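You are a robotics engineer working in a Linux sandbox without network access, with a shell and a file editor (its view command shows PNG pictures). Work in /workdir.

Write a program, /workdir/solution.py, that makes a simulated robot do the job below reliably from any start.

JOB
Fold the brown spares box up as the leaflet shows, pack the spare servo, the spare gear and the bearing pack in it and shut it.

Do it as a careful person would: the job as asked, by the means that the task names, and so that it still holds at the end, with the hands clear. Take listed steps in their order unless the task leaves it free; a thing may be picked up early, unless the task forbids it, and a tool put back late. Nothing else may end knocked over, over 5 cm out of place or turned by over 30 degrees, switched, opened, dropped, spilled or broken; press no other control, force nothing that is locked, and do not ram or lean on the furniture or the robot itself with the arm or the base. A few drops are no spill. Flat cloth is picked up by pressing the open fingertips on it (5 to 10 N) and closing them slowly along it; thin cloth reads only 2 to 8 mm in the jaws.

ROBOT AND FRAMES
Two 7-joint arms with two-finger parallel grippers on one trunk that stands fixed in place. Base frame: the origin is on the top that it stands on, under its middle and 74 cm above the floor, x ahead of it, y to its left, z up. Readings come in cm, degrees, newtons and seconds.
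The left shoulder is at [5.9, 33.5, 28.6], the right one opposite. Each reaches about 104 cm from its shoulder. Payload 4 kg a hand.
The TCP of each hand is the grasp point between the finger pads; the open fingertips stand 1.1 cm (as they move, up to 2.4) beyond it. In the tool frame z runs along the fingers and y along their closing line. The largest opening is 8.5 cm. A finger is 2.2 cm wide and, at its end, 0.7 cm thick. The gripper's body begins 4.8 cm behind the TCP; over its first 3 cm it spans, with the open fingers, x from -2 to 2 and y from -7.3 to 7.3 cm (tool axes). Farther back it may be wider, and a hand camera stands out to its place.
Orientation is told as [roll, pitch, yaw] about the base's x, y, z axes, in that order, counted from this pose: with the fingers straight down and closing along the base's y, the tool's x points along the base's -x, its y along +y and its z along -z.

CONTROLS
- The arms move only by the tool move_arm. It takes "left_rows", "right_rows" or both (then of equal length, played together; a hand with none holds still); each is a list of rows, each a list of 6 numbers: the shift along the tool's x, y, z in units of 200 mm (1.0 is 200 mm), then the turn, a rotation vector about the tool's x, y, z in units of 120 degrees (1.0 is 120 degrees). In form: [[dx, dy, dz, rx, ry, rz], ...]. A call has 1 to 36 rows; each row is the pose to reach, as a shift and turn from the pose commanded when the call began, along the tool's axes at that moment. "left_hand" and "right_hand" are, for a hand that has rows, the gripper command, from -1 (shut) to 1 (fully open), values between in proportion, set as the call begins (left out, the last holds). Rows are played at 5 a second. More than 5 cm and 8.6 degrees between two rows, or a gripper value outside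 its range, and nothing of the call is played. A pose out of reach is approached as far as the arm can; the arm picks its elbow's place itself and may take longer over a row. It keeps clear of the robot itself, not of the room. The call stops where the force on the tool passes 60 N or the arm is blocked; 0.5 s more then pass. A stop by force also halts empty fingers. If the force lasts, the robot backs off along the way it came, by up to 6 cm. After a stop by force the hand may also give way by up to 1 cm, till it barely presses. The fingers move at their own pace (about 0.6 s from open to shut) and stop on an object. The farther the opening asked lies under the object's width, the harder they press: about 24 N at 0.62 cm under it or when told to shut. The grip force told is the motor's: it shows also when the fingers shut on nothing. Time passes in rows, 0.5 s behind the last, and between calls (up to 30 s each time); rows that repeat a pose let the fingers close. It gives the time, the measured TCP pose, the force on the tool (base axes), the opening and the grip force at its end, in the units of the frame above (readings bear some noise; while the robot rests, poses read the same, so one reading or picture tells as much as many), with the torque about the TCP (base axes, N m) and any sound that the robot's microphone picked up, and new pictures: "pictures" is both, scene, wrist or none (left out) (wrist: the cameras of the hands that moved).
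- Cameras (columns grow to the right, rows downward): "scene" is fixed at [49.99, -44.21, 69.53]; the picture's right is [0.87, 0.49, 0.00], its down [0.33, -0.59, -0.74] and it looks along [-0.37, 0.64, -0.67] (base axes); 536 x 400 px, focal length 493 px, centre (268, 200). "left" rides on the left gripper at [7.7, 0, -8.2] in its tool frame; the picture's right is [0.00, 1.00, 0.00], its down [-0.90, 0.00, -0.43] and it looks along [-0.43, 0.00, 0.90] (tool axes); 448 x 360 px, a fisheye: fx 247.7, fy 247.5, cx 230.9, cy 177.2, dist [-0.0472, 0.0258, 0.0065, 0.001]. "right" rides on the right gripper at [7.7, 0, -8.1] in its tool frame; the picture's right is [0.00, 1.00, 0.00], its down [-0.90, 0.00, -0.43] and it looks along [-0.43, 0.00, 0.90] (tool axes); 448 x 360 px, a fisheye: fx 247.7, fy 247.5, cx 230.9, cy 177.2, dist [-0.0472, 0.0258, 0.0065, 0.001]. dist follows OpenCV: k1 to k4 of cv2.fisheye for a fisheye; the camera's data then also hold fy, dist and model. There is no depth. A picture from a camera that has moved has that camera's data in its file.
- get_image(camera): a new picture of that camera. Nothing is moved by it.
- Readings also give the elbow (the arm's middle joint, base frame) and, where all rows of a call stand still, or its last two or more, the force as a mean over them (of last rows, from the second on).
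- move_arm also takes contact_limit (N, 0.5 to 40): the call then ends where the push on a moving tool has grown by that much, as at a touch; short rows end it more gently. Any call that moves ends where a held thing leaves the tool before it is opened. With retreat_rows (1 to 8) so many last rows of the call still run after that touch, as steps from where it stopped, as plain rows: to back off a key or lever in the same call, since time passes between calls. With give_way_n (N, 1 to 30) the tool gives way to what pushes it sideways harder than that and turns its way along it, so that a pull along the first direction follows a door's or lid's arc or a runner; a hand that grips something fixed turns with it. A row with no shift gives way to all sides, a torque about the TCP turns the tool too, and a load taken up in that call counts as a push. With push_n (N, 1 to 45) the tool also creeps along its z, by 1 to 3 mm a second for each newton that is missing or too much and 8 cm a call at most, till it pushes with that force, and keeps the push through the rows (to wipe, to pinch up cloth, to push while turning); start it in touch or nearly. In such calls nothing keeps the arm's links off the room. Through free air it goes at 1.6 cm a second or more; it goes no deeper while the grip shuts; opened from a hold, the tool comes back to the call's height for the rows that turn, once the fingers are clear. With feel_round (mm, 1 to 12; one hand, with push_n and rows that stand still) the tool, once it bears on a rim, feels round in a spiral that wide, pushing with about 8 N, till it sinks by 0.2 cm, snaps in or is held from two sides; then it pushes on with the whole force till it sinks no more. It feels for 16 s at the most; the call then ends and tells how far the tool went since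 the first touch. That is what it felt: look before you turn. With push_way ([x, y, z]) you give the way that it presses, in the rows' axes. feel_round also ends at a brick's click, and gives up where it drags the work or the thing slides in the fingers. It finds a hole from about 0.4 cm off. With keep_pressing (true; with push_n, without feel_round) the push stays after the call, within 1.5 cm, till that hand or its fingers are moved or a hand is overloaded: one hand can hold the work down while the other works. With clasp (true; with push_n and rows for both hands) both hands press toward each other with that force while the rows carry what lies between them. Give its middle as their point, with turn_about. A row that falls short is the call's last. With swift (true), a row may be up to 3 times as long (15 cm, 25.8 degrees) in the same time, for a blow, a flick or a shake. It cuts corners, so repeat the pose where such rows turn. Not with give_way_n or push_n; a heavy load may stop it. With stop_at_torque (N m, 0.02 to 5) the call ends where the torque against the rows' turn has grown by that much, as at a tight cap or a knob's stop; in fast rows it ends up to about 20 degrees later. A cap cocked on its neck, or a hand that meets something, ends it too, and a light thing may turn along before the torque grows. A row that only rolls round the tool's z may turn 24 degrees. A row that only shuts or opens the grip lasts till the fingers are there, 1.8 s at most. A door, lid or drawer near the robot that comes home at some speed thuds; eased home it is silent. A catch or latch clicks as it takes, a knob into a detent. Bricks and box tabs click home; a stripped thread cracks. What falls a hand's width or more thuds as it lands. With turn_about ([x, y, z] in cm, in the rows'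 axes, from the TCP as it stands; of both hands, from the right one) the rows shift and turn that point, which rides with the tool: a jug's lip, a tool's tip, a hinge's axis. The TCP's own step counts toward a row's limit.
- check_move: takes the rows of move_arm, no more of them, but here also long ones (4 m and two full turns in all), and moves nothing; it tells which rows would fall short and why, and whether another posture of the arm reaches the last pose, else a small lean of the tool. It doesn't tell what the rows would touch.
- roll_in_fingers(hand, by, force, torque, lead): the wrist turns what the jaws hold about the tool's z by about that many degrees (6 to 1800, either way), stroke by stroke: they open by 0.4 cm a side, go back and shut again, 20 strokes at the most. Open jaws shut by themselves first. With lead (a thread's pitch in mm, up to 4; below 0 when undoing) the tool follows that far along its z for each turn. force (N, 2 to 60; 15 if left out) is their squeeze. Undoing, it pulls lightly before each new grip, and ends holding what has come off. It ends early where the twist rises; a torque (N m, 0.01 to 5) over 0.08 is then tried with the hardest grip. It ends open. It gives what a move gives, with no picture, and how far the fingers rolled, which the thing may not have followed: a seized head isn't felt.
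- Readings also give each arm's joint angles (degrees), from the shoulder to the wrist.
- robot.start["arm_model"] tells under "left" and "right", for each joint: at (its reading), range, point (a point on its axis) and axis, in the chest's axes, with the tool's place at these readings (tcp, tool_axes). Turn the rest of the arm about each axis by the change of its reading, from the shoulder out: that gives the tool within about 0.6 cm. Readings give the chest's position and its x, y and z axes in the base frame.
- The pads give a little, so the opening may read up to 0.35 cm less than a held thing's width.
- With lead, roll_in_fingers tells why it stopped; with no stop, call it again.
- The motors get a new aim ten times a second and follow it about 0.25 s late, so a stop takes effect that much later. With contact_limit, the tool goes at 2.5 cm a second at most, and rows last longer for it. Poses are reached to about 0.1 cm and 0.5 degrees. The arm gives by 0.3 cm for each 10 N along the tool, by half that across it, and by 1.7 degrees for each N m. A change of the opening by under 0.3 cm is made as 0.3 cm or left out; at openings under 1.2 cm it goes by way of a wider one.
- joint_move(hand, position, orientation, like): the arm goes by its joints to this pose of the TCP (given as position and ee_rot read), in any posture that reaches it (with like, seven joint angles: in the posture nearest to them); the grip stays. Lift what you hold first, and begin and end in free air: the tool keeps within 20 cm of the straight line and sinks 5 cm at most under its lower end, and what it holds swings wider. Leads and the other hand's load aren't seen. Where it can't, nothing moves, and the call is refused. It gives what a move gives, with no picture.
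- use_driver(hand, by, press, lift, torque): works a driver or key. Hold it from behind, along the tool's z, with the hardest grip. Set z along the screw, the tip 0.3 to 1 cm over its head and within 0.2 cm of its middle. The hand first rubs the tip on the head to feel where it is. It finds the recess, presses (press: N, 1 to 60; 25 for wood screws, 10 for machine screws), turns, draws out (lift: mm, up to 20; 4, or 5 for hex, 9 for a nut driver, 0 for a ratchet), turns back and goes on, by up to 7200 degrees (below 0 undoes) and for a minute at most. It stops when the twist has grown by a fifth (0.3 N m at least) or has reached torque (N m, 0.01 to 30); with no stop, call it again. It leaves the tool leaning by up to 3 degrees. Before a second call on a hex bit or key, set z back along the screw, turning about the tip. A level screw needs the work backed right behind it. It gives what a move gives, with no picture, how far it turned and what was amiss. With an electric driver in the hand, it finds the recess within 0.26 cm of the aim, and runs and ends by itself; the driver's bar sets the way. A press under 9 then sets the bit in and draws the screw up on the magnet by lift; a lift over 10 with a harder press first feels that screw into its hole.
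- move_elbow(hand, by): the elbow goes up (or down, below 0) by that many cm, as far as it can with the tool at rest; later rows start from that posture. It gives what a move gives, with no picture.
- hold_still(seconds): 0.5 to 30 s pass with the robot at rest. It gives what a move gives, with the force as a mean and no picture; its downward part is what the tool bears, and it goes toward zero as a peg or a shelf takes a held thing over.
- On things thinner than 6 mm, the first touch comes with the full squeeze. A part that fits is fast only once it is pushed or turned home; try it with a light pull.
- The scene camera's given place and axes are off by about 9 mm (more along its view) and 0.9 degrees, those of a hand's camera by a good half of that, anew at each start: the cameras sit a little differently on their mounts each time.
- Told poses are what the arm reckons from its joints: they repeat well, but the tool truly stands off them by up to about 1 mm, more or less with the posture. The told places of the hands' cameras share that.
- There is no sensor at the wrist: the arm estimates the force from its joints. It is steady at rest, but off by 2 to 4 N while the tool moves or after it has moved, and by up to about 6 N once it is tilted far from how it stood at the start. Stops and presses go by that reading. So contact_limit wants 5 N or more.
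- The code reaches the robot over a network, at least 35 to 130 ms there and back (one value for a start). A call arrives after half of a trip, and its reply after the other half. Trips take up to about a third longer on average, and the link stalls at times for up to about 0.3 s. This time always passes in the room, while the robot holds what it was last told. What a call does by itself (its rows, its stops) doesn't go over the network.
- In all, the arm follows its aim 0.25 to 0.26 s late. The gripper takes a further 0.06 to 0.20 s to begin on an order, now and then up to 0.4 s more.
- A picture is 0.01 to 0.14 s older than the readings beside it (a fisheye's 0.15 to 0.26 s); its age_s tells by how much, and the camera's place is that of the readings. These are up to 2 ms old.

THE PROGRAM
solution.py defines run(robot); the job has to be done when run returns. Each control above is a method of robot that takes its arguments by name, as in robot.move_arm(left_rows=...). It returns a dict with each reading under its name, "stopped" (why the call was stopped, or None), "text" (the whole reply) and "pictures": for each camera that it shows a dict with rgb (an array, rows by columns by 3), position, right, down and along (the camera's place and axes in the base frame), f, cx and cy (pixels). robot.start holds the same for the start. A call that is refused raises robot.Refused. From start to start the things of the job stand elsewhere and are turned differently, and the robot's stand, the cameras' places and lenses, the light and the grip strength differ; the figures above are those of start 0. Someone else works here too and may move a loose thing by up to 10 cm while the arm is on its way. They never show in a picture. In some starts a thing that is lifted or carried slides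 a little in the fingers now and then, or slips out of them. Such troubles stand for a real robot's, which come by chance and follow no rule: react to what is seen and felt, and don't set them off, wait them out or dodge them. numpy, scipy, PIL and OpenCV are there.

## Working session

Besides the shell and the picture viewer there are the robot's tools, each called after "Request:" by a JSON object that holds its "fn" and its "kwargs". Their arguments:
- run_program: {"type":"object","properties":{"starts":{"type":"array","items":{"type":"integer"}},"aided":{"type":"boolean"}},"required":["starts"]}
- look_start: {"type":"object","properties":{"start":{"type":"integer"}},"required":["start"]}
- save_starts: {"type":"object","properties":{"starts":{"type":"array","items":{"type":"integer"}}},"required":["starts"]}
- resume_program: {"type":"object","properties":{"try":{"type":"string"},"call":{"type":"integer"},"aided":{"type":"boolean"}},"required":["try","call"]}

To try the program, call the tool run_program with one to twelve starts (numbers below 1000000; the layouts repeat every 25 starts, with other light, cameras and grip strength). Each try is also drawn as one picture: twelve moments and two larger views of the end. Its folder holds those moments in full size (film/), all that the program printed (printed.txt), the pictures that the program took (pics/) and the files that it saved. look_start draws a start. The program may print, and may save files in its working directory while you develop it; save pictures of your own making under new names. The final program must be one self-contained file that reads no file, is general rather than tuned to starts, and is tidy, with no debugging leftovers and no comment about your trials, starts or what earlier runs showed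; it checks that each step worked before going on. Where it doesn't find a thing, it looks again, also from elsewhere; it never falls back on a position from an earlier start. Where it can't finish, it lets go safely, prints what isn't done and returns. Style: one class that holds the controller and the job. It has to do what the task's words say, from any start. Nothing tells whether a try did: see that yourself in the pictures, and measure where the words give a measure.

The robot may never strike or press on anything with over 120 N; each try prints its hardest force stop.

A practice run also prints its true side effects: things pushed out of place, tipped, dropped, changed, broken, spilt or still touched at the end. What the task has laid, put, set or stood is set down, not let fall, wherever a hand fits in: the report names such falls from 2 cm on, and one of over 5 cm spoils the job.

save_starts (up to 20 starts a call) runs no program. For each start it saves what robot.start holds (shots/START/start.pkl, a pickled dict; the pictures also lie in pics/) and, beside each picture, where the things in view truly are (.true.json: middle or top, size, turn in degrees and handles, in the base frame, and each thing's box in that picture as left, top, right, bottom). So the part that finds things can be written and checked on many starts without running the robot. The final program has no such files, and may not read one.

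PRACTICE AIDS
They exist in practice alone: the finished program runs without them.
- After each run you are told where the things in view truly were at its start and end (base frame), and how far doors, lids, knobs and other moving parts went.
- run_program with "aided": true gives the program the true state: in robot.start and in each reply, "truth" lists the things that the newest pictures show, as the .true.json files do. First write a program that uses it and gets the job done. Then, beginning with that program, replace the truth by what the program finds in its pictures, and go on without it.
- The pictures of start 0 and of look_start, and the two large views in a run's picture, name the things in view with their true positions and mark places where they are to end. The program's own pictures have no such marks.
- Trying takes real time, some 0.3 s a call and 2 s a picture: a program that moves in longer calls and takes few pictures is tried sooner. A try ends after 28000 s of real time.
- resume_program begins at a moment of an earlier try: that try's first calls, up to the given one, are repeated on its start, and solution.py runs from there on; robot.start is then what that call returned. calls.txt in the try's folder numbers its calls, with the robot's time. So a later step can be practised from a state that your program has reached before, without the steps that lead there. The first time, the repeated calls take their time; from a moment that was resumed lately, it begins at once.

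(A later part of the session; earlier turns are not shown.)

```bash
cd /workdir && cat src/f_job.py
```

```text
    # ----------------------------------------------------------------------------- moving things
    @staticmethod
    def has_moved(before, after, size=11.5, slack=2.0):
        """Whether two poses of a thing differ by over slack; a turn counts by what it does at a distance of size."""
        return np.abs(wrap(after - before)) @ [1.0, 1.0, np.radians(size)] > slack

    def tow(self, entry):
        """Slide the box one leg nearer to where an entry of the plan wants it."""
        stroke = tow_stroke(self.angles)
        pinch = bool(raised_sides(self.angles))
        goal = entry.pose if pinch else np.append(entry.pose[:2], self.pose[2])
        vias = [leg.poses[-1] for leg in entry.legs[:-1] if self.has_moved(self.pose, leg.poses[-1])]
        entry.legs = self.tow_legs(self.pose, goal, self.angles, stroke, vias)
        if entry.legs is None:
            self.make_plan()
            return
        self.clear_items()
        hand, index, poses = entry.legs[0].hand, entry.legs[0].index, entry.legs[0].poses
        places = to_world(poses, stroke.places[index, 1])
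        turns = spin(Z, poses[:, 2]) @ stroke.turns[index, 1]
        self.make_room(hand, places, turns)
        self.go(hand, to_world(self.pose, stroke.places[index, 0]), turns[0], opening=stroke.openings[0])
        stayed = self.look()
        if self.has_moved(poses[0], self.pose):
            return
        (over, down), (turn, _) = self.placed(self.pose, stroke, index)
        if not stayed:
            self.make_room(hand, places, turns)
            self.go(hand, over, turn, opening=stroke.openings[0])
        if pinch:
            self.follow(hand, [over], turn)
            self.follow(hand, [down], contact_limit=12.0)
            self.grip(hand, 0.0)
            if 0.12 < self.opening(hand) < 0.8:
                self.follow(hand, places[1:], turns[1:], step=1.5)
                self.pose = self.pose_held(hand, stroke, index)
            self.release(hand, stroke.openings[0])
        else:
            way = np.append(poses[-1, :2] - self.pose[:2], 0.0)
            way *= min(1.0, 13.0 / np.linalg.norm(way))
            slip = 0.3 * way
            self.follow(hand, [over - slip / 2], turn)
            self.drag(hand, down - slip / 2, way + slip)
            self.pose = self.pose + way
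        self.look()

    def stand_up(self):
        """Bring the box, which lies tipped back on its lid, down on its floor."""
        stroke = righting_stroke(self.angles)
        costs = np.array([self.reach_costs(hand, self.pose, stroke)[0] for hand in HANDS])
        if costs.min() == np.inf:
            raise Unfinished("the box lies tipped back where no arm can stand it up")
        side, index = np.unravel_index(np.argmin(costs), costs.shape)
        hand, (places, turns) = HANDS[side], self.placed(self.pose, stroke, index)
        self.make_room(hand, places, turns)
        self.go(hand, places[0], turns[0], opening=stroke.openings[0])
        self.follow(hand, places[1:2], contact_limit=12.0)
        self.grip(hand, 0.0)
        if 0.12 < self.opening(hand) < 0.8:
            self.follow(hand, places[2:], turns[2:], step=0.5)
        self.release(hand, stroke.openings[0])

    def drag(self, hand, place, way, force=12.0, clearance=0.7):
        """Come down from a clearance, press on the flat blank or an item, and slide it along the table."""
        self.follow(hand, [place + clearance * Z])
        self.touch(hand, -(clearance + 1.0) * Z)
        shifts = np.linspace(0.0 * way, way, int(np.linalg.norm(way) / 0.65) + 2)
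        self.push(hand, force, -Z, [*np.zeros((5, 3)), *shifts, way])
        self.let_go(hand)

    def nudge(self, name, length=7.0):
        """Slide an item that no arm can grasp to where one can.  Returns False if that cannot be done either."""
        stroke, start = nudge_stroke(length), self.items[name]
        if min(self.grasp_costs(hand, name, start[None]).min() for hand in HANDS) < np.inf:
            return False
        ways = np.arange(0.0, 360.0, 15.0)
        frames, goals = start * [1, 1, 0] + ways[:, None] * Z, start + length * heading(ways)
        path = np.linspace(start, goals, 5, axis=1)[:, 2:] * [1, 1, 0] + ITEM_HEIGHT * Z
        room = np.minimum(self.room_distance(path), inside(self.table, path)).min(-1) - ITEM_RADIUS
        room = np.minimum(room, self.loose_gap((path, np.array([ITEM_RADIUS])), besides=name))
        tolls = np.min([self.grasp_costs(hand, name, goals).min(-1) for hand in HANDS], 0)
        tolls = np.minimum(tolls, 30.0) + shortfall(room, 3.0, -2.0)
        fingers = hand_balls(to_world(frames[:, None], stroke.places[:, 1]),
                             spin(Z, ways)[:, None] @ stroke.turns[:, 1])
        tolls = tolls[:, None] + shortfall(self.loose_gap(fingers, besides=name), 1.2, -0.4)
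        costs = np.array([self.reach_costs(hand, frames, stroke) for hand in HANDS]) + tolls
        if costs.min() == np.inf:
            return False
        side, way, index = np.unravel_index(np.argmin(costs), costs.shape)
        hand, ahead, (places, turns) = HANDS[side], heading(ways[way]), self.placed(frames[way], stroke, index)
        if self.hover(name, hand, places[0], turns[0], 0.0):
            places += (self.items[name] - start) * [1, 1, 0]
            if stroke.on_top[index]:
                self.drag(hand, places[1] - TOP_LEAD * ahead, length * ahead, force=8.0, clearance=4.0)
            else:
                self.follow(hand, places, contact_limit=10.0)
                self.shift(hand, 7.0 * Z - ahead)
            self.find_again(name)
        return True

    def find_again(self, name, cameras=CAMERAS):
        """Bring an item's pose up to date.  Returns whether the arms could stay where they are for that."""
        seen = self.see_item(name, self.views_of(self.shoot(cameras)), sought=True)
        if not seen:
            self.seek_item(name)
        return seen

    def hover(self, name, hand, position, turn, opening):
        """Take a hand over an item and look at it closely.  Returns whether it lies where it was thought to."""
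        before = self.items[name]
        self.go(hand, position, turn, opening)
        stayed = self.find_again(name, [hand])
        if self.has_moved(before, self.items[name], 5.0, slack=5.0 if name in self.tumbled else 2.0):
            return False
        if not stayed:
            self.go(hand, position, turn, opening)
        return True

    def pose_held(self, hand, stroke, index):
        """The box's pose, from that of the hand that pinches it."""
        position, turn = self.measured(hand)
        yaw = azimuth_of((turn @ stroke.turns[index, 1].T)[:, 0])
        return np.append((position - to_world([0, 0, yaw], stroke.places[index, 1]))[:2], yaw)

    def release(self, hand, opening):
        """Open the fingers and rise."""
        for _ in range(2):
            self.grip(hand, opening)
        self.shift(hand, 7.0 * Z)

    def carry(self, name, goals, tolls, height=0.0):
        """Pick an item up and set it down at the best of some poses.  Returns False if no arm can."""
        stroke = self.grasps[name]
        choice = self.choose_grasp(name, goals, tolls, height)
        if choice is None:
            return False
        hand, index, goal = choice
        width = stroke.widths[index]
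        (over, down), (turn, _) = self.placed(self.items[name], stroke, index)
        (above, set_down), (end_turn, _) = self.placed(goal, stroke, index)
        self.make_room(hand, np.array([over, down, above, set_down]), np.array([turn, turn, end_turn, end_turn]))
        if not self.hover(name, hand, over, turn, width + JAW_ROOM):
            return True
        (over, down), (turn, _) = self.placed(self.items[name], stroke, index)
        self.follow(hand, [over, down + 3.0 * Z], turn)
        self.touch(hand, -3.0 * Z, limit=10.0, step=0.5)
        self.grip(hand, 0.0)
        self.loads[hand] = name

        def holding():
            return 1.2 < self.opening(hand) < width + JAW_ROOM - 0.4

        if holding() and not self.shift(hand, over - down):
            try:
                self.go(hand, above + height * Z, end_turn)
            except Unfinished:
                if holding():
                    raise
        if holding():
            self.follow(hand, [self.position[hand] * [1, 1, 0] + (set_down[2] + height + 2.5) * Z])
        if holding():
            self.touch(hand, -2.6 * Z, limit=8.0, step=0.3)
        self.slipped = self.slipped - {name} if holding() else self.slipped | {name}
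        self.tumbled |= self.slipped
        self.items[name] = goal + (self.position[hand] - set_down) * [1, 1, 0]
        self.release(hand, max(self.opening(hand), width) + 1.4)
        self.loads[hand] = None
        if name in self.slipped:
            self.find_again(name)
        else:
            self.see_item(name, self.views_of(self.shoot()))
        return True

    def clear_items(self):
        """Move the items that lie where the box or the hands will have to go."""
        for name in ITEMS:
            for _ in range(5):
                if name in self.packed or self.in_the_way(self.items[name][None])[0] <= 0:
                    break
                spots = self.free_spots(name)
                tolls = 0.1 * np.linalg.norm(spots[:, :2] - self.items[name][:2], axis=-1)
                if not (self.carry(name, spots, tolls) or self.nudge(name)):
                    break

    def pack(self, name):
        """Put an item on its place in the box; one that has slipped in or would block the lid is set down anew."""
        for _ in range(10):
            if self.floor_room(name, self.items[name])[0] > 0.0 and name not in self.slipped:
                break
            yaws = self.pose[2] + np.arange(0.0, 360.0, 30.0)
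            goals = to_world(self.pose, [*ITEMS[name].slot, 0.0]) + yaws[:, None] * Z
            if self.carry(name, goals, shortfall(self.floor_room(name, goals), 1.5, 0.0), CARD):
                self.look()
            else:
                spots = self.free_spots(name)
                reach = np.max([self.grasp_costs(hand, name, spots).min(-1) for hand in HANDS], 0)
                if not (self.carry(name, spots, reach) or self.nudge(name)):
                    self.seek_item(name)
        if self.floor_room(name, self.items[name])[0] < -1.5:
            raise Unfinished(f"the {name} could not be packed")
        self.packed.append(name)

    # ---------------------------------------------------------------------------------- folding
    def reach_station(self):
        """Get the box to where the next step can be done.  Returns the working hand and both variants."""
        for _ in range(14):
            if is_tipped(self.angles):
                self.stand_up()
                self.look()
                continue
            self.clear_items()
            entry = self.plan[0]
            cost, *choice = self.assign(self.pose, entry.name)
            cost += self.step_room(self.pose, entry.name, self.angles)[0]
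            off = np.linalg.norm(self.pose[:2] - entry.pose[:2])
            if cost < np.inf if is_covered(self.angles) else cost < max(entry.cost + 2.5, FAIR_COST) and off < 3.0:
                entry.legs = []
                return choice
            if off < 0.7 and (abs(wrap(self.pose[2] - entry.pose[2])) < 2.0 or not raised_sides(self.angles)):
                self.make_plan()
            else:
                self.tow(entry)
        raise Unfinished("the box could not be moved to where the arms reach it")

    def bring_hands(self, hand, i, k):
        """Bring both hands over their places for the next step.  Returns whether they got there."""
        step = self.steps[self.plan[0].name]
        moves = [(arm, *(part[0] for part in self.placed(self.pose, stroke, index)), stroke.openings[0])
                 for arm, stroke, index in ((OTHER[hand], step.hold, k), (hand, step.work, i))]
        if self.arm_gap(*moves[0]) < 2.0:
            moves.reverse()
        try:
            self.go(*moves[0])
            self.travel(*moves[1])
        except Unfinished:
            for arm in HANDS:
                self.park(arm)
            return False
        return True

    def engage(self):
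        """Get the box and both hands ready for the next step.  Returns the working hand and both variants."""
        for _ in range(4):
            choice = self.reach_station()
            if self.bring_hands(*choice):
                before, stayed = self.pose, self.look()
                if not self.has_moved(before, self.pose) and (stayed or self.bring_hands(*choice)):
                    return choice
        raise Unfinished("the hands could not be brought to the box")

    def overbend(self, hand, seconds):
        """Make up for the arm's give at the end of a swing, and stay there while the crease sets."""
        goal = self.position[hand]
        for _ in range(2):
            lag = goal - self.measured(hand)[0]
            if np.linalg.norm(lag) > 0.12 and np.linalg.norm(self.force(hand)) < 20.0:
                self.shift(hand, lag * min(1.0, 0.7 / np.linalg.norm(lag)))
        self.wait(seconds)

    def feel_edge(self, hand, place, outward, force):
        """Slide the fingers along the table until they bear on a flat panel's edge.  Returns whether they do."""
        self.follow(hand, [place - 0.15 * Z], step=0.25)
        rest, way = self.force(hand) @ outward, EDGE_GAP - 0.3
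        while (place - self.measured(hand)[0]) @ outward < EDGE_GAP + 1.5:
            if self.shift(hand, -way * outward, step=0.2):
                break
            missing = force - (self.force(hand) @ outward - rest)
            if missing < 1.0:
                return True
            way = np.clip(0.035 * missing, 0.12, 0.4)
        return False

    def swing_panel(self, name, hand, places, attempt):
        """Crease a panel or an ear, then let it spring back under the fingers.  Returns whether all felt right."""
        swing = np.array([state[name] for state in self.steps[name].work.states])
        outward = spin(Z, self.pose[2]) @ PANELS[name][2]
        if self.follow(hand, [places[1] + 0.8 * Z * (name in CREASES)], contact_limit=12.0):
            return False
        flat = name in CREASES and self.angles.get(name, 0.0) < 12.0
        felt = flat and self.feel_edge(hand, places[1], outward, 14.0 + 2.0 * min(attempt, 3))
        if felt:
            places = places + ((self.measured(hand)[0] - places[1]) @ outward + EDGE_GAP) * outward
            places += np.outer(np.interp(swing, [20, 70], [1.0, 0.0]), self.position[hand] - places[2])
            stopped = self.follow(hand, places[3:12], step=0.2) or self.follow(hand, places[12:])
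        else:
            stopped = self.follow(hand, places[1:])
        if stopped and np.linalg.norm(self.position[hand] - places[-1]) > 2.0:
            return False
        self.overbend(hand, {"inner wall": 3.0, "lid flap": 0.5}.get(name, 15.0))
        self.follow(hand, places[swing > 0.4 * swing[-1]][::-2])
        self.shift(hand, (1.5 * outward if name in CREASES else 0.0) + 0.5 * Z)
        return felt or not flat

    def raise_front_wall(self, hand, places):
        """Swing the front wall up by the inner wall.  Returns whether the fingers had hold of that."""
        if self.follow(hand, places[1:2], contact_limit=12.0):
            return False
        self.grip(hand, 0.0)
        pinched = self.opening(hand) > 0.12
        if pinched:
            self.follow(hand, places[2:])
            self.wait(5.0)
            self.follow(hand, places[-1:-8:-1])
        for _ in range(2):
            self.grip(hand, 4.0)
        return pinched

    def rub_down(self, hand, lean):
        """Keep the fingers flat against the inner wall and draw it down, by friction and by the step above the pads."""
        frame = spin(Z, self.pose[2])
        for _ in range(36):
            _, squeeze, press = self.force(hand) @ frame
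            position, turn = self.measured(hand)
            _, y, z = to_local(self.pose, position + TIP * turn[:, 2])
            if press > (38.0 if self.clicked else 42.0) or z < 0.9 or y < -7.6:
                return
            skew = np.clip(0.7 * (np.degrees(-turn[:, 2] @ frame[:, 1]) - lean), -1.0, 1.0)
            step = [0.0, np.clip(0.04 * (squeeze - 21.0), -0.3, 0.1), -0.28 * (squeeze > 17.0 or press > 8.0)]
            if self.shift(hand, frame @ step, turns=spin(frame @ X, skew) @ self.turn[hand], step=0.11):
                return

    def roll_over(self, hand, places):
        """Push the front wall up and take the fingers down inside it.  Returns whether they got there.

        The inner wall may land on the ears' tips; it slides off as the fingers go on toward the front.
        """
        if self.follow(hand, places[:2]) or self.follow(hand, places[2:6], step=0.5, contact_limit=20.0):
            return False
        for x, y, z in places[6:]:
            lowest = self.position[hand][2] - (48.0 - self.force(hand)[2]) / 28.0
            self.follow(hand, [(x, y, max(z, lowest))], step=0.15)
        self.angles["inner wall"] = max(self.angles["inner wall"], 55.0)
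        return self.measured(hand)[0][2] < places[-1, 2] + 1.5

    def level_ridge(self, hand, place):
        """Press down the strip that joins the front wall to the latched inner wall, so that it lies level."""
        self.follow(hand, [np.append(spot[:2], 6.5 + TIP) for spot in (self.position[hand], place)])
        if self.touch(hand, -2.0 * Z):
            self.push(hand, 44.0, -Z, np.zeros((24, 3)))
        self.let_go(hand, rise=1.0)

    def latch_inner_wall(self, hand):
        """Roll the inner wall over the ears and rub it down.  Returns whether its tabs clicked home."""
        frame, turn = spin(Z, self.pose[2]), self.turn[hand]
        places = to_world(self.pose, on_tips((frame.T @ turn)[None], roll_path(self.angles)[0])[0])
        self.clicked = False
        if self.roll_over(hand, places):
            self.angles.update(UNLATCHED)
            for lean in (0.0, 1.0, -0.7):
                self.rub_down(hand, lean)
                if self.clicked:
                    break
                self.shift(hand, (places[-1] - self.position[hand]) * Z, step=0.2)
            at_wall = self.measured(hand)[0]
            self.follow(hand, [at_wall + 0.3 * Z], step=0.3)
            self.follow(hand, [self.position[hand] + frame @ [0.0, 1.5, 0.3]], turn, step=0.5)
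            if self.clicked:
                self.level_ridge(hand, at_wall - frame @ Y)
        return self.clicked

    def raise_back_wall(self, hand, places):
        """Swing the back wall up with the lid.  Returns whether the hand went all the way."""
        stopped = self.follow(hand, places[1:3], step=1.0) or self.follow(hand, places[3:])
        if not stopped:
            self.wait(15.0)
            self.follow(hand, places[:12:-1])
        self.shift(hand, spin(Z, self.pose[2]) @ [0.0, 3.0, 3.0])
        return not stopped

    def shut_lid(self, rear, paths, attempt):
        """Shut the lid with both hands.  Returns whether its flap went in and it went down."""
        front, phases, frame = OTHER[rear], self.steps["lid"].work.phases, spin(Z, self.pose[2])

        def part(hand, phase, step, **options):
            places, turns = paths[hand]
            return self.follow(hand, places[phases == phase] + drift, turns[phases == phase], step=step, **options)

        drift = self.take_hold(front, paths[front][0][1], frame @ BRACE, 35.0)
        if drift is None:
            self.let_go(front, -frame @ BRACE)
            return False
        self.pose = self.pose + drift
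        part(rear, "push", 2.0)
        self.let_go(front, -frame @ BRACE, 0.2)
        part(front, "unbrace", 2.0)
        part(front, "reach", 4.0)
        part(front, "take", 0.5)
        part(rear, "stop", 3.0)
        tucked = not part(front, "tuck", 0.3, contact_limit=18.0)
        part(front, "leave", 0.15)
        part(front, "over", 2.0)
        shut = tucked and not part(front, "press", 0.2, contact_limit=38.0 if attempt else 20.0)
        if shut:
            self.wait(15.0)
        self.shift(front, 3.0 * Z, step=0.3)
        self.shift(rear, frame @ [0.0, 2.0, 0.0], step=0.3)
        self.shift(front, 7.0 * Z)
        self.shift(rear, 10.0 * Z)
        return shut

    def fold_held(self, name, hand, paths, attempt):
        """Fold with one hand while the other holds the box down.  Returns whether the stroke went through."""
        for arm, (places, turns) in paths.items():
            self.follow(arm, places[:1], turns[:1])
        holder, spots = OTHER[hand], paths[OTHER[hand]][0]
        way_down = spots[spots[:, 2] > spots[-1, 2] + 2.0]
        self.follow(holder, way_down, step=1.0)
        drift = self.take_hold(holder, spots[-1], -Z, 45.0 if name == "wall top" else 38.0)
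        through = False
        if drift is not None:
            self.pose, places = self.pose + drift, paths[hand][0] + drift
            if name == "front wall":
                through = self.raise_front_wall(hand, places)
            elif name == "wall top":
                through = self.latch_inner_wall(hand)
            elif name == "back wall":
                through = self.raise_back_wall(hand, places)
            else:
                through = self.swing_panel(name, hand, places, attempt)
            height = max(self.position[hand][2] + 4.0, places[0, 2], 9.5)
            self.follow(hand, [np.append(place[:2], height) for place in (self.position[hand], places[0])])
        self.let_go(holder, rise=0.5)
        self.follow(holder, [*way_down[::-1], way_down[0] + 2.0 * Z], step=1.0)
        return through

    def fold_next(self, attempt):
        """Try the next step of the plan once.  Returns its name and whether it worked."""
        hand, i, k = self.engage()
        name = self.plan[0].name
        step = self.steps[name]
        paths = {hand: self.placed(self.pose, step.work, i), OTHER[hand]: self.placed(self.pose, step.hold, k)}
        step.work.cost[i] += 1.5                # another try had better go about it differently
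        step.hold.cost[k] += 1.0
        if name == "lid":                       # a lid that is just ajar is felt better than it is seen
            through = self.shut_lid(hand, paths, attempt)
            return name, self.check_step(name, through) and through
        through = self.fold_held(name, hand, paths, attempt)
        if "wing" in name:                      # the box has been tipped back, and may have stayed so
            self.angles.update(TIPPED)
        return name, self.check_step(name, through)

    def check_step(self, name, through):
        """See whether a step has worked; look again closely unless its stroke went through and it clearly has."""
        def enough():
            return all(self.angles[crease] >= least for crease, least in ENOUGH[name].items())

        before, shots = self.angles, self.shoot()
        self.look(name, through, shots)
        if name in HARD_TO_SEE or not (through and enough()):
            likely, shots = through or enough(), shots[:len(HANDS)] + self.close_shots(name)
            self.angles = before
            self.look(name, likely, shots)
        # The card springs back more evenly than the cameras read it; only the front wall steers the next stroke.
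        if enough() and name != "front wall":
            self.angles.update(OUTCOME[name])
        return enough()

    # ---------------------------------------------------------------------------------- the job
    def do_job(self):
        """Look round, plan, and work through the plan."""
        self.survey()
        self.make_plan()
        self.reach_station()
        self.study_blank()
        self.do_steps()

    def do_steps(self):
        """Fold step by step, trying each up to six times, and pack the items before the lid is shut."""
        attempt = 0
        while self.plan:
            if self.plan[0].name == "lid":
                self.reach_station()
                for name in ITEMS:
                    if name not in self.packed:
                        self.pack(name)
            name, worked = self.fold_next(attempt)
            attempt = 0 if worked else attempt + 1
            if worked:
                self.done.append(self.plan.pop(0).name)
            elif attempt == 6:
                raise Unfinished(f"the {name} did not stay folded")
        for hand in HANDS:
            self.park(hand)
```

```bash
cd /workdir && grep -nE "FAILED|STOP|UNFIN" runs/141_start*/log.txt | grep -v 10005 | cut -c1-220 | head -30
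```

```text
runs/141_start10010/log.txt:71:  FAILED wall top
runs/141_start10016/log.txt:105:    810 STOP stopped in row 2 (left hand): the held thing left the tool; the commanded pose is now the measured one
runs/141_start10020/log.txt:121:  FAILED lid
runs/141_start10020/log.txt:126:    907 STOP stopped in row 9 (left hand): the force on the tool passed its limit at 62 N (the readings are from after the stop); the commanded pose is now the mea
runs/141_start10020/log.txt:133:  FAILED lid
runs/141_start10023/log.txt:117:    951 STOP stopped in row 2 (left hand): the held thing left the tool; the commanded pose is now the measured one
```

```bash
cd /workdir && sed -n 105,150p runs/141_start10020/log.txt | cut -c1-260; ls runs/141_start10005/pics | grep png | awk -F_ '$1>=825 && $1<=960' | tr '\n' ' '; cat my/mont.py
```

```text
== 766 pack spare gear
  carry 793 spare gear [  2. -54.   0.] -> [32.9 29.7  0. ] True ([32.8, 29.7, 1.3], 0)
== 797 pack bearing pack
  posture 801 right 38 bend 37.4 True 2.4s 1
  carry 823 bearing pack [ 17. -57.  -0.] -> [ 28.   34.7 327.3] True ([28.5, 34.5, 1.4], 0)
== 827 lid t=1450
  posture 834 right 24 bend 13.4 True 1.9s 0
  by right x 0.0 0.9 -0.5 z -0.0 -0.5 -0.9 hold -0.0 -4.8 7.2 z 0.0 0.5 -0.9
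  hold [-0.02, 0.09] [ 1.5 -3.8 35.2] 
  NOTE close ['left', 'right', 'scene']
  NOTE unlikely
  look 862 [ 33.2  33.3 176. ] err [-0.04, 0.01, 0.61]  {'lid': (80, 79), 'bw': (86, 86)}
  posture 865 right 14 bend 31.6 True 1.4s 1
  NOTE close ['left', 'right', 'right', 'right', 'scene']
  NOTE unlikely
  look 881 [ 33.2  33.3 176. ] err [-0.1, -0.07, 0.44]  {'lid': (80, 79), 'bw': (86, 86)}
  FAILED lid
== 881 lid t=1535
  posture 888 right 17 bend 32.6 True 1.5s 2
  by right x 0.0 1.0 -0.3 z -0.0 -0.3 -1.0 hold -0.0 -4.8 7.2 z 0.0 0.5 -0.9
  hold [-0.01, 0.09] [ 2.5 -3.4 37.4] 
    907 STOP stopped in row 9 (left hand): the force on the tool passed its limit at 62 N (the readings are from after the stop); the commanded pose is now the mea
  NOTE close ['left', 'right', 'scene']
  NOTE unlikely
  look 915 [ 33.2  33.4 176. ] err [-0.11, 0.07, 0.33]  {'lid': (80, 79), 'bw': (86, 86)}
  NOTE close ['left', 'right', 'right', 'right', 'scene']
  NOTE unlikely
  look 933 [ 33.2  33.4 176. ] err [-0.14, -0.03, 0.31]  {'lid': (80, 79), 'bw': (86, 86)}
  FAILED lid
== 933 lid t=1626
  posture 941 right 57 bend 13.2 True 3.5s 1
  by right x -0.0 -0.9 0.5 z -0.0 -0.5 -0.9 hold -1.1 -4.8 6.9 z 0.5 0.4 -0.8
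  hold [-0.04, 0.15] [ 2.9 -6.  34.1] 
  NOTE close ['left', 'right', 'scene']
  look 971 [ 33.2  33.4 176. ] err [-0.09, -0.1, 0.37]  {'lid': (85, 95), 'bw': (90, 88)}
  posture 975 right 14 bend 31.8 True 1.4s 1
FINISHED
t=1732 calls=979 real=1161
836_left.png 837_right.png 838_scene.png 840_left.png 841_right.png 842_scene.png 847_right.png 863_left.png 864_right.png 865_scene.png 867_left.png 868_right.png 869_scene.png 881_left.png 882_right.png 883_scene.png 904_left.png 905_right.png 906_scene.png 912_left.png 917_right.png 919_scene.png 923_left.png 924_right.png 925_scene.png 934_left.png 935_right.png 936_scene.png 942_left.png 943_right.png 944_scene.png 953_left.png 954_right.png 955_scene.png import sys,cv2,numpy as np,glob
# usage: mont.py run names... -> my/m.png
run=sys.argv[1]; ims=[]
for n in sys.argv[2:]:
    for f in sorted(glob.glob(f'runs/{run}*/pics/{n}*.png')):
        im=cv2.imread(f); im=cv2.resize(im,(600,480)); cv2.putText(im,f.split('/')[-1],(5,20),0,0.7,(0,255,255),2); ims.append(im)
c=min(3,len(ims))
while len(ims)%c: ims.append(np.zeros_like(ims[0]))
cv2.imwrite('my/m.png',np.vstack([np.hstack(ims[i:i+c]) for i in range(0,len(ims),c)]))
```

```bash
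cd /workdir && cat src/b_moves.py
```

```text
# ------------------------------------------------------------------------- strokes of one hand
def make_stroke(turns, places, states, cost, openings=0.0, samples=None, touching=FINGER_BALLS + 2,
                margin=(0.8, -0.3), presses=False):
    """One movement in a thing's own frame, in those variants that keep the hand off the card.

    places[i, j] and turns[i, j] are the tool's pose for variant i at point j, and states[j] the
    creases there.  The hand's first `touching` balls are meant to meet the card; `margin` is what
    the others should keep, and must keep.  Planning looks at the points listed in `samples`, and
    wants a stiff posture for a hand that `presses` hard.
    """
    openings = np.broadcast_to(openings, len(states))
    turns = np.broadcast_to(turns if turns.ndim == 4 else turns[:, None], places.shape + (3,))
    gaps = []
    for j, state in enumerate(states):
        centres, radii = hand_balls(places[:, j], turns[:, j], openings[j])
        gaps.append((card_distance(centres[:, touching:], state) - radii[touching:]).min(-1))
    cost = cost + shortfall(np.min(gaps, 0), *margin)
    keep = np.isfinite(cost)
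    if samples is None:
        samples = [0, 0, *np.linspace(1, len(states) - 1, 5).astype(int)]
    return SimpleNamespace(turns=turns[keep], places=places[keep], cost=cost[keep], states=states,
                           openings=openings, samples=samples, presses=presses)


def leanings(cameras, tilts, leans):
    """Every combination as tool orientations, with its tilt."""
    combos = np.array([(camera, tilt, lean) for camera in cameras for tilt in tilts
                       for lean in (leans if tilt else leans[:1])], float)
    return tool_turn(*combos.T), combos[:, 1]


def on_tips(turns, tips, length=TIP):
    """The TCP's places for each orientation, such that the lowest corner of the fingertips is level with tips."""
    sag = 1.1 * np.abs(turns[:, 2, 0]) + 0.6 * np.abs(turns[:, 2, 1])
    return tips + (sag[:, None] * Z - length * turns[..., 2])[:, None]


def finger_reach(turns, normal):
    """How far the shut fingertips stand out from their axis along a direction."""
    x, y = np.abs(turns[..., 0] @ normal), np.abs(turns[..., 1] @ normal)
    return np.maximum(1.1 * x + 0.6 * y, 0.6 * x + 1.1 * y)


def hold_stroke(states, spots):
    """Press the shut fingers on one of some spots of a flat panel.

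    Where the states have the box tipped, the fingers first lay the raised lid flat, along its arc.
    """
    rise = states[0].get("floor", 0.0)
    turns, tilts = leanings(range(0, 360, 30 if rise else 60), [0, 20, 35], range(0, 360, 45))
    if rise:
        slopes = np.linspace(60.0, 15.0, 7)
        lead = [{**states[0], "floor": max(rise - slope, 0.0)} for slope in slopes]
        ways = [[on_panel({"back wall": slope}, "lid", x, y, CARD) for slope in slopes] for x, y in spots]
    else:
        lead, ways = [states[0]] * 2, [[(x, y, CARD + z) for z in (6.0, 3.0)] for x, y in spots]
    places = [on_tips(turns, np.array(way + [(x, y, CARD)] * len(states))) for way, (x, y) in zip(ways, spots)]
    return make_stroke(np.tile(turns, (len(spots), 1, 1)), np.concatenate(places), lead + states,
                       np.tile(0.04 * np.abs(tilts - 15), len(spots)), samples=[0, -1],
                       touching=FINGER_BALLS if rise else 0, margin=(2.0, 0.6), presses=True)


def crease_stroke(angles, name):
    """Lift a flat panel by its edge with the shut fingers and swing it over.

    The fingers are aimed inside the edge's arc, so that they bear on the edge and friction lifts it.
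    """
    hinge, length, top = CREASES[name]
    outward = PANELS[name][2]
    azimuth = azimuth_of(outward)
    turns, tilts = leanings([azimuth, azimuth + 180], [0, 12, 24, 33], [azimuth + 90, azimuth - 90])
    swing = np.array([0, 0, 0, *np.arange(0.0, 15.0, 2.5), *np.arange(15.0, top, 5.0), top])
    radius = length - np.interp(swing, [0, 30, 75], [0.6, 0.75, 1.0])
    skin = np.interp(swing, [45, 90], [0.0, CARD / 2])
    sin, cos = np.sin(np.radians(swing)), np.cos(np.radians(swing))
    out = np.concatenate([[length + EDGE_GAP] * 2, radius * cos + skin * sin]) + 1.1
    up = np.concatenate([[6.0, 0.0], radius * sin + skin * (1 - cos)])
    tips = np.array([*hinge, 0.0]) + out[:, None] * outward + up[:, None] * Z
    states = [{**angles, name: a} for a in [0, 0, *swing]]
    if "wing" in name:                          # the hand waits aside till the other one has laid the lid flat
        tips[0] += 1.5 * outward + 4.0 * Z
        states[1:] = [{**state, **TIPPED} for state in states[1:]]
    return make_stroke(turns, on_tips(turns, tips), states, 0.15 * tilts)


def ear_stroke(angles, name):
    """Sweep an ear inward with the shut fingers, low down and near its end.

    The wrist leans only away from the crease: else the fingers would bear on the ear's top edge,
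    and the side wall would fold in its stead.
    """
    side, end = (1 if name.startswith("right") else -1), PANELS[name][2]
    turns, tilts = leanings(range(0, 360, 45), [0, 15, 28], [azimuth_of(end)])
    hinge = np.array([9.75 * side, 7.33 * end[1], 1.0])
    swing = np.array([-40, -40, -25, *np.arange(-10.0, 155.0, 10.0), 158])
    places = []
    for a in np.radians(swing):
        along, normal = end * np.cos(a) - side * X * np.sin(a), end * np.sin(a) + side * X * np.cos(a)
        offset = finger_reach(turns, normal) + CARD / 2
        places.append(hinge + 4.2 * along + offset[:, None] * normal)
    places = on_tips(turns, np.stack(places, 1))
    places[:, 0] -= 5.5 * turns[..., 2]
    return make_stroke(turns, places, [{**angles, name: max(a, 0)} for a in swing], 0.15 * tilts)


def front_wall_stroke(angles):
    """Pinch the creased inner wall, keep it upright, and swing the front wall up by it."""
    turns, tilts = leanings([0, 180], [0, 12, 24], [0, 180])
    swing = np.array([0, *np.arange(0.0, 91.0, 6.0)])
    tips = [0.0, -7.65, 1.7] + 5.44 * spin(-X, swing) @ -Y
    tips[0] += 5.5 * Z
    states = [angles] * 2 + [{**angles, "front wall": a, "inner wall": 90 - a} for a in swing[2:]]
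    return make_stroke(turns, on_tips(turns, tips), states, 0.1 * tilts, openings=[7.0] * 2 + [0.0] * (len(swing) - 2))


def roll_path(angles):
    """Push the front wall up and roll the inner wall over the ears: the fingertips' places, and the creases.

    The first six places bring the front wall up: by the inner wall where that stands upright, and by
    friction on the ridge where it has been rolled over before.
    """
    states = [{**angles, "front wall": a} for a in np.linspace(min(angles["front wall"], 80.0), 90.0, 4)]
    if angles.get("wall top", 0.0) + angles["inner wall"] < 75:
        tips = [on_panel(state, "inner wall", 0.0, -16.2, 0.0) - 1.1 * Y for state in states]
        lead = np.array([[0.0, -2.0, 4.5], [0.0, -2.0, 0.6]])
        roll = [(-5.0, 6.8, 3, 65), (-3.0, 5.4, 6, 85), (-2.8, 4.3, 8, 95), (-3.0, 3.3, 15, 105), (-3.6, 2.6, 25, 112)]
    else:
        tips = [on_panel(state, "wall top", 0.0, -13.09, 0.0) - [0.0, 0.4, 0.3] for state in states]
        lead = np.array([[0.0, -2.0, 5.0], [0.0, -1.2, 0.2]])
        roll = [(-5.3, 5.0, 40, 85), (-4.6, 4.2, 40, 92), (-4.2, 3.3, 40, 100)]
    tips, states = [*(tips[0] + lead), *tips], [angles, angles, *states]
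    for y, z, top, inner in roll + [(-4.5, 2.2, 40, 116), (-5.2, 2.1, 50, 118), (-5.9, 2.1, 56, 120)]:
        if z < tips[5][2]:
            tips.append(np.array([0.0, y, z]))
            states.append({**states[5], "wall top": top, "inner wall": inner})
    return np.array(tips), states


def roll_stroke(angles):
    tips, states = roll_path(angles)
    turns, tilts = leanings([90, -90], [0, 12, 24], [0, 180])
    return make_stroke(turns, on_tips(turns, tips), states, 0.12 * tilts, samples=[0, 0, 1, 5, 7, 9, 11, 13],
                       presses=True)


def raise_stroke(angles):
    """Push on the lid's creased flap with the shut fingers: friction swings the back wall up."""
    swing = np.array([0, 0, 0, *np.arange(4.0, 105.0, 4.0)])
    lid = np.interp(swing, [0, 12, 40], [0.0, 7.0, 14.0])
    flap = np.interp(swing, [0, 8, 40], [88.0, 85.0, 68.0])
    states = [{**angles, "back wall": s - a, "lid": a, "lid flap": b} for s, a, b in zip(swing, lid, flap)]
    tips = np.array([on_panel(state, "lid flap", 0.0, 28.4, 0.0) for state in states]) + 1.1 * Y
    tips[:2] += [[0.0, 4.0, 5.0], [0.0, 4.0, 0.0]]
    states[:2] = [angles, angles]
    turns, tilts = leanings([90, -90], [0, 12, 24], [0, 180])
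    return make_stroke(turns, on_tips(turns, tips), states, 0.1 * tilts)


def shut_strokes(angles):
    """Shut the lid with two hands, point for point in step; `phases` names each point's part.

    The rear hand pushes the lid over while the front hand braces the front wall.  The front hand then
    takes the lid by its flap, the rear hand goes behind the back wall as a stop, and the front hand
    tucks the flap in and presses the lid home.
    """
    def state(lid, flap):
        return {**angles, "back wall": 90.0, "lid": lid, "lid flap": flap}

    def behind(creases):
        if creases["back wall"] + creases["lid"] < 90:
            return on_panel(creases, "lid", 0.0, 26.94, 0.0) - 2.9 * Z
        return on_panel(creases, "lid", 0.0, 24.0, 0.0)

    def on_flap(lid, flap):
        return on_panel(state(lid, flap), "lid flap", 0.0, 28.9, 0.0)

    def add(phase, creases, rear=None, front=None, tilt=None):
        """Add a point, at which all that is left out stays as it was."""
        point = [phase, creases, rear, front, tilt]
        line.append([line[-1][n] if part is None else part for n, part in enumerate(point)])

    line, brace = [], np.array([0.0, -7.9, 5.1])
    start = behind({**angles, "back wall": angles["back wall"] - 17})
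    add("hover", angles, start + 6 * Z, brace - 6 * BRACE, 28.0)
    add("brace", angles, front=brace)
    add("push", angles, rear=start)
    for swing in np.linspace(angles["back wall"] + angles["lid"], 151.0, 24):
        pushed = {**angles, "back wall": min(swing - 10.0, 90.0), "lid": max(swing - 90.0, 10.0)}
        add("push", pushed, rear=behind(pushed))
    held, slid = state(57.0, angles["lid flap"]), behind(pushed) + [0, 2.6, -1.5]
    add("push", held, rear=slid)
    for point in (brace + [0, -1, 1.5], brace + [0, -3.5, 3.5]):
        add("unbrace", held, front=point)
    for point in (brace + [0, -4, 8.5], on_flap(60, 44) + [0, -2, 2.5]):
        add("reach", held, front=point, tilt=20.0)
    for lid, flap in ((60, 44), (62, 55), (64, 64)):
        add("take", state(lid, flap), front=on_flap(lid, flap))
    for point in (slid + [0, 2, 3], [0, 10, 12], [0, 9, 3.8], [0, 7.75, 3.8]):
        add("stop", state(64, 64), rear=point)
    for lid, flap, tilt in ((64, 70, 20), (65, 80, 20), (66, 90, 20), (68, 100, 20), (69, 108, 20), (72, 110, 20),
                            (75, 110, 18), (77, 106, 13), (78.5, 103, 8), (79.7, 100, 6)):
        add("tuck", state(lid, flap), front=on_flap(lid, flap), tilt=tilt)
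    tucked, last = state(79.0, 95.0), line[-1][3]
    add("leave", tucked, front=last + [0, -1.2, 0.1])
    for point in (last + [0, -3, 1.2], [0, -9, 11], [0, -3, 11], [0, -3, 8.5]):
        add("over", tucked, front=point, tilt=20.0)
    add("press", state(90.0, 90.0), front=[0, -3, 5.3])
    phases, states, rear, front, front_tilts = zip(*line)
    phases = np.array(phases)
    samples = [0, 1, 2, 12, 20, *np.flatnonzero(phases[1:] != phases[:-1])[2:], -1]

    turns, tilts = leanings([90, -90], [0, 15, 27], [0, 180, 90])
    edge = 1.1 * np.sign(turns[..., 1:2, 0]) * turns[..., 0]
    rear = make_stroke(turns, np.array(rear) + (edge - TIP * turns[..., 2])[:, None], states, 0.08 * tilts,
                       samples=samples, touching=FINGER_BALLS + 8)
    turns, tilts = leanings([90, -90], [0, 15, 27], [0, 180])
    turns = spin(X, front_tilts) @ turns[:, None]
    braced = np.isin(phases, ["hover", "brace", "push", "unbrace"])
    edge = np.where(braced[:, None], 0.0, 1.1) * np.sign(turns[..., 1:2, 0]) * turns[..., 0]
    front = make_stroke(turns, np.array(front) - edge - TIP * turns[..., 2], states, 0.08 * tilts,
                        samples=samples, presses=True)
    rear.phases = phases
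    return rear, front


def step_strokes(name):
    """The strokes of the working and of the holding hand for a step, clear of all that is folded by then."""
    angles = {}
    for stage in STAGES[:1 + next(n for n, stage in enumerate(STAGES) if name in stage)]:
        for other in stage:
            angles.update(OUTCOME[other] if other != name else {})
    if name == "lid":
        return shut_strokes(angles)
    if "wing" in name:
        work, spots = crease_stroke(angles, name), [(-x * PANELS[name][2][0], y) for x in (2.5, 5.5) for y in (17, 20)]
    elif name in CREASES:
        work = crease_stroke(angles, name)
        middle = np.array([0.0, 21.0 if "lid" in name else 0.0])
        spots = middle - np.array([[0, 0], [4.5, 0], [3, 3], [3, -3]]) @ [PANELS[name][2][:2], PANELS[name][2][1::-1]]
    elif "ear" in name:
        work, spots = ear_stroke(angles, name), [(x, y) for x in (-4, 4) for y in (-3, 3, 10)]
    elif name == "back wall":
        work, spots = raise_stroke(angles), [(0, 0), (0, -2), (-3, 0), (3, 0)]
    elif name == "front wall":
        work, spots = front_wall_stroke(angles), [(0, 0), (0, 4), (-4, 3), (4, 3)]
    else:
        work, spots = roll_stroke(angles), [(0, 2.5), (0, 4.5), (-3, 4), (3, 4)]
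    return work, hold_stroke([work.states[j] for j in work.samples[2:]], spots)


def make_step(name):
    """A step's two strokes, with what each pair of their variants costs for the hands being close."""
    work, hold = step_strokes(name)
    beside = np.array(hold.samples)[np.minimum(np.arange(len(work.samples)), len(hold.samples) - 1)]
    holding = hand_balls(hold.places[:, beside], hold.turns[:, beside])
    gaps = [ball_gap(hand_balls(places[work.samples], turns[work.samples], work.openings.max()), holding).min(-1)
            for places, turns in zip(work.places, work.turns)]
    crowding = shortfall(np.array(gaps), *HAND_MARGIN)
    support = [[x, SUPPORT[name], 0.0] for x in (-6.0, 6.0) if name in SUPPORT]
    righting = righting_stroke(work.states[-1]) if "wing" in name else None
    return SimpleNamespace(work=work, hold=hold, beside=beside, crowding=crowding, support=support, righting=righting,
                           least=(work.cost[:, None] + hold.cost + crowding).min())


def remaining(stages, done):
    """The stages without the steps that are done."""
    return [rest for rest in ([name for name in stage if name not in done] for stage in stages) if rest]


def raised_sides(angles):
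    """The signs of x at which a side wall is up."""
    return [s for s, name in ((1, "right side"), (-1, "left side")) if angles.get(name, 0.0) > 70]


def is_tipped(angles):
    """Whether the box lies tipped back on its lid."""
    return angles.get("floor", 0.0) > TIPPED["floor"] / 2


def is_covered(angles):
    """Whether the lid hangs over the box, so that no wall can be pinched."""
    return angles.get("back wall", 0.0) + angles.get("lid", 0.0) > 120.0


def nudge_stroke(length):
    """Slide an item along its x by a length: push it from behind, if need be off its middle, or draw it by its top.

    The variants that draw it are marked `on_top`.  They are planned from TOP_LEAD along their way, since
    the fingers have room over an item even where that lies against a wall.
    """
    turns, tilts = leanings(range(0, 360, 45), [0, 20, 35], range(0, 360, 45))
    behind = np.array([[-4.7, 0.0, 6.0], [-4.7, 0.0, 0.4], [-3.0, 0.0, 0.4], [length - 3.0, 0.0, 0.4]])
    on_top = np.array([[TOP_LEAD, 0, 6.0], [TOP_LEAD, 0, 0], [4.5, 0, 0], [length, 0, 0]]) + [0.5, 0.0, ITEM_HEIGHT]
    paths = ((behind, 0.0), (behind - 1.5 * Y, 4.5), (behind + 1.5 * Y, 4.5), (on_top, 2.0))
    places = np.concatenate([on_tips(turns, tips) for tips, _ in paths])
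    cost = np.concatenate([0.003 * tilts ** 2 + toll for _, toll in paths])
    stroke = make_stroke(np.tile(turns, (len(paths), 1, 1)), places, [{}] * 4, cost, samples=[0, 1, 2, 3])
    stroke.on_top = np.repeat([tips is on_top for tips, _ in paths], len(turns))
    return stroke


def tow_stroke(angles):
    """Take hold of the box to slide it: pinch a side wall that is up, or else press on the flat floor."""
    sides = raised_sides(angles)
    if not sides:
        turns, tilts = leanings(range(0, 360, 45), [0, 20, 35], range(0, 360, 45))
        tips = np.array([[0.0, 6.0, 5.0 + CARD], [0.0, 6.0, CARD]])
        return make_stroke(turns, on_tips(turns, tips), [{}] * 2, 0.003 * tilts ** 2, samples=[0, 1])
    turns, tilts = leanings([90, -90], [0, 20, 35], [90, -90])
    spots = [np.array([[9.7 * s, y, 8.0], [9.7 * s, y, 2.6]]) for s in sides for y in (-3, 0, 3)]
    return make_stroke(np.tile(turns, (len(spots), 1, 1)), np.concatenate([on_tips(turns, tips) for tips in spots]),
                       [angles] * 2, np.tile(0.05 * tilts, len(spots)), openings=3.5, samples=[0, 1])


def righting_stroke(angles):
    """Pinch a side wall of the box that is tipped back, and turn the box down on its floor again."""
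    slopes = angles["floor"] * np.array([1.0, *np.linspace(1.0, 0.02, 7)])
    states = [{**angles, "floor": slope} for slope in slopes]
    turns, tilts = leanings([90, -90], [0, 12, 24, 36], [-90])
    turns = spin(-X, slopes) @ turns[:, None]
    ways = [np.array([on_panel(state, "floor", x, y, 2.8) for state in states]) for x in (-9.7, 9.7) for y in (-2, 2)]
    places = [way - np.array([TIP + 6.0, *[TIP] * 7])[:, None] * turns[..., 2] for way in ways]
    return make_stroke(np.tile(turns, (len(ways), 1, 1, 1)), np.concatenate(places), states,
                       np.tile(0.05 * np.abs(tilts - 18), len(ways)), openings=3.5, samples=[0, 1, 4, 7])


def grasp_stroke(name):
    """Come down on an item with the jaws about level, in the item's own frame; `widths` are the jaws' on it."""
    turns, places, cost, widths = [], [], [], []
    for azimuth, width in ITEMS[name].grips.items():
        cameras = [azimuth + 90, azimuth - 90]
        level, tilts = leanings(cameras, [0, 15, 28, 40], cameras)
        for slant in (0.0,) if name == "spare gear" else (0.0, -12.0, 12.0):
            height = 0.35 + width / 2 * np.sin(np.radians(abs(slant)))
            turns.append(spin(heading(cameras[0]), slant) @ level)
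            places.append(on_tips(turns[-1], np.array([[7.5], [height]]) * Z, tip_length(width)))
            cost.append(0.003 * tilts ** 2 + 0.03 * slant ** 2 + 0.5 * width - 1.5)
            widths += [width] * len(level)
    stroke = make_stroke(np.concatenate(turns), np.concatenate(places), [{}] * 2, np.concatenate(cost),
                         openings=max(widths) + JAW_ROOM, samples=[0, 1])
    stroke.widths = np.array(widths)
    return stroke


def view_stroke(height):
    """Hold the hand camera over a spot."""
    turns, tilts = leanings(range(0, 360, 30), [0, 25], range(0, 360, 60))
    places = height * Z - 0.65 * LENS * turns[..., 0] * [1, 1, 0] - 0.7 * height * turns[..., 2] * [1, 1, 0]
    return make_stroke(turns, places[:, None], [{}], 0.06 * tilts, samples=[0])
```

```bash
cd /workdir && python my/mont.py 141_start10005 836_ 837_ 847_ 863_ 864_ 865_ 867_ 868_ 869_ && cp my/m.png my/m1.png; ls runs/141_start10020/pics | grep png | awk -F_ '$1>=818 && $1<=900' | tr '\n' ' '; sed -n '845,866p' runs/141_start10005/calls.txt | cut -c1-200
```

```text
827_left.png 828_right.png 829_scene.png 831_left.png 832_right.png 833_scene.png 841_right.png 857_left.png 858_right.png 859_scene.png 861_left.png 862_right.png 863_scene.png 874_left.png 875_right.png 876_scene.png 896_left.png 897_right.png 898_scene.png 845 1488.6 s get_image
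846 1488.7 s get_image
847 1488.8 s get_image
848 1490.2 s move_arm
849 1492.8 s move_arm
850 1495.0 s move_arm
851 1502.0 s move_arm
852 1503.7 s move_arm
853 1504.5 s move_arm
854 1505.7 s move_arm
855 1507.0 s move_arm
856 1509.8 s move_arm
857 1512.2 s move_arm
858 1516.9 s move_arm
859 1519.3 s move_arm
860 1522.1 s move_arm
861 1526.0 s move_arm
862 1541.6 s hold_still
863 1544.2 s move_arm
864 1546.2 s move_arm
865 1547.3 s move_arm
866 1548.5 s move_arm
```

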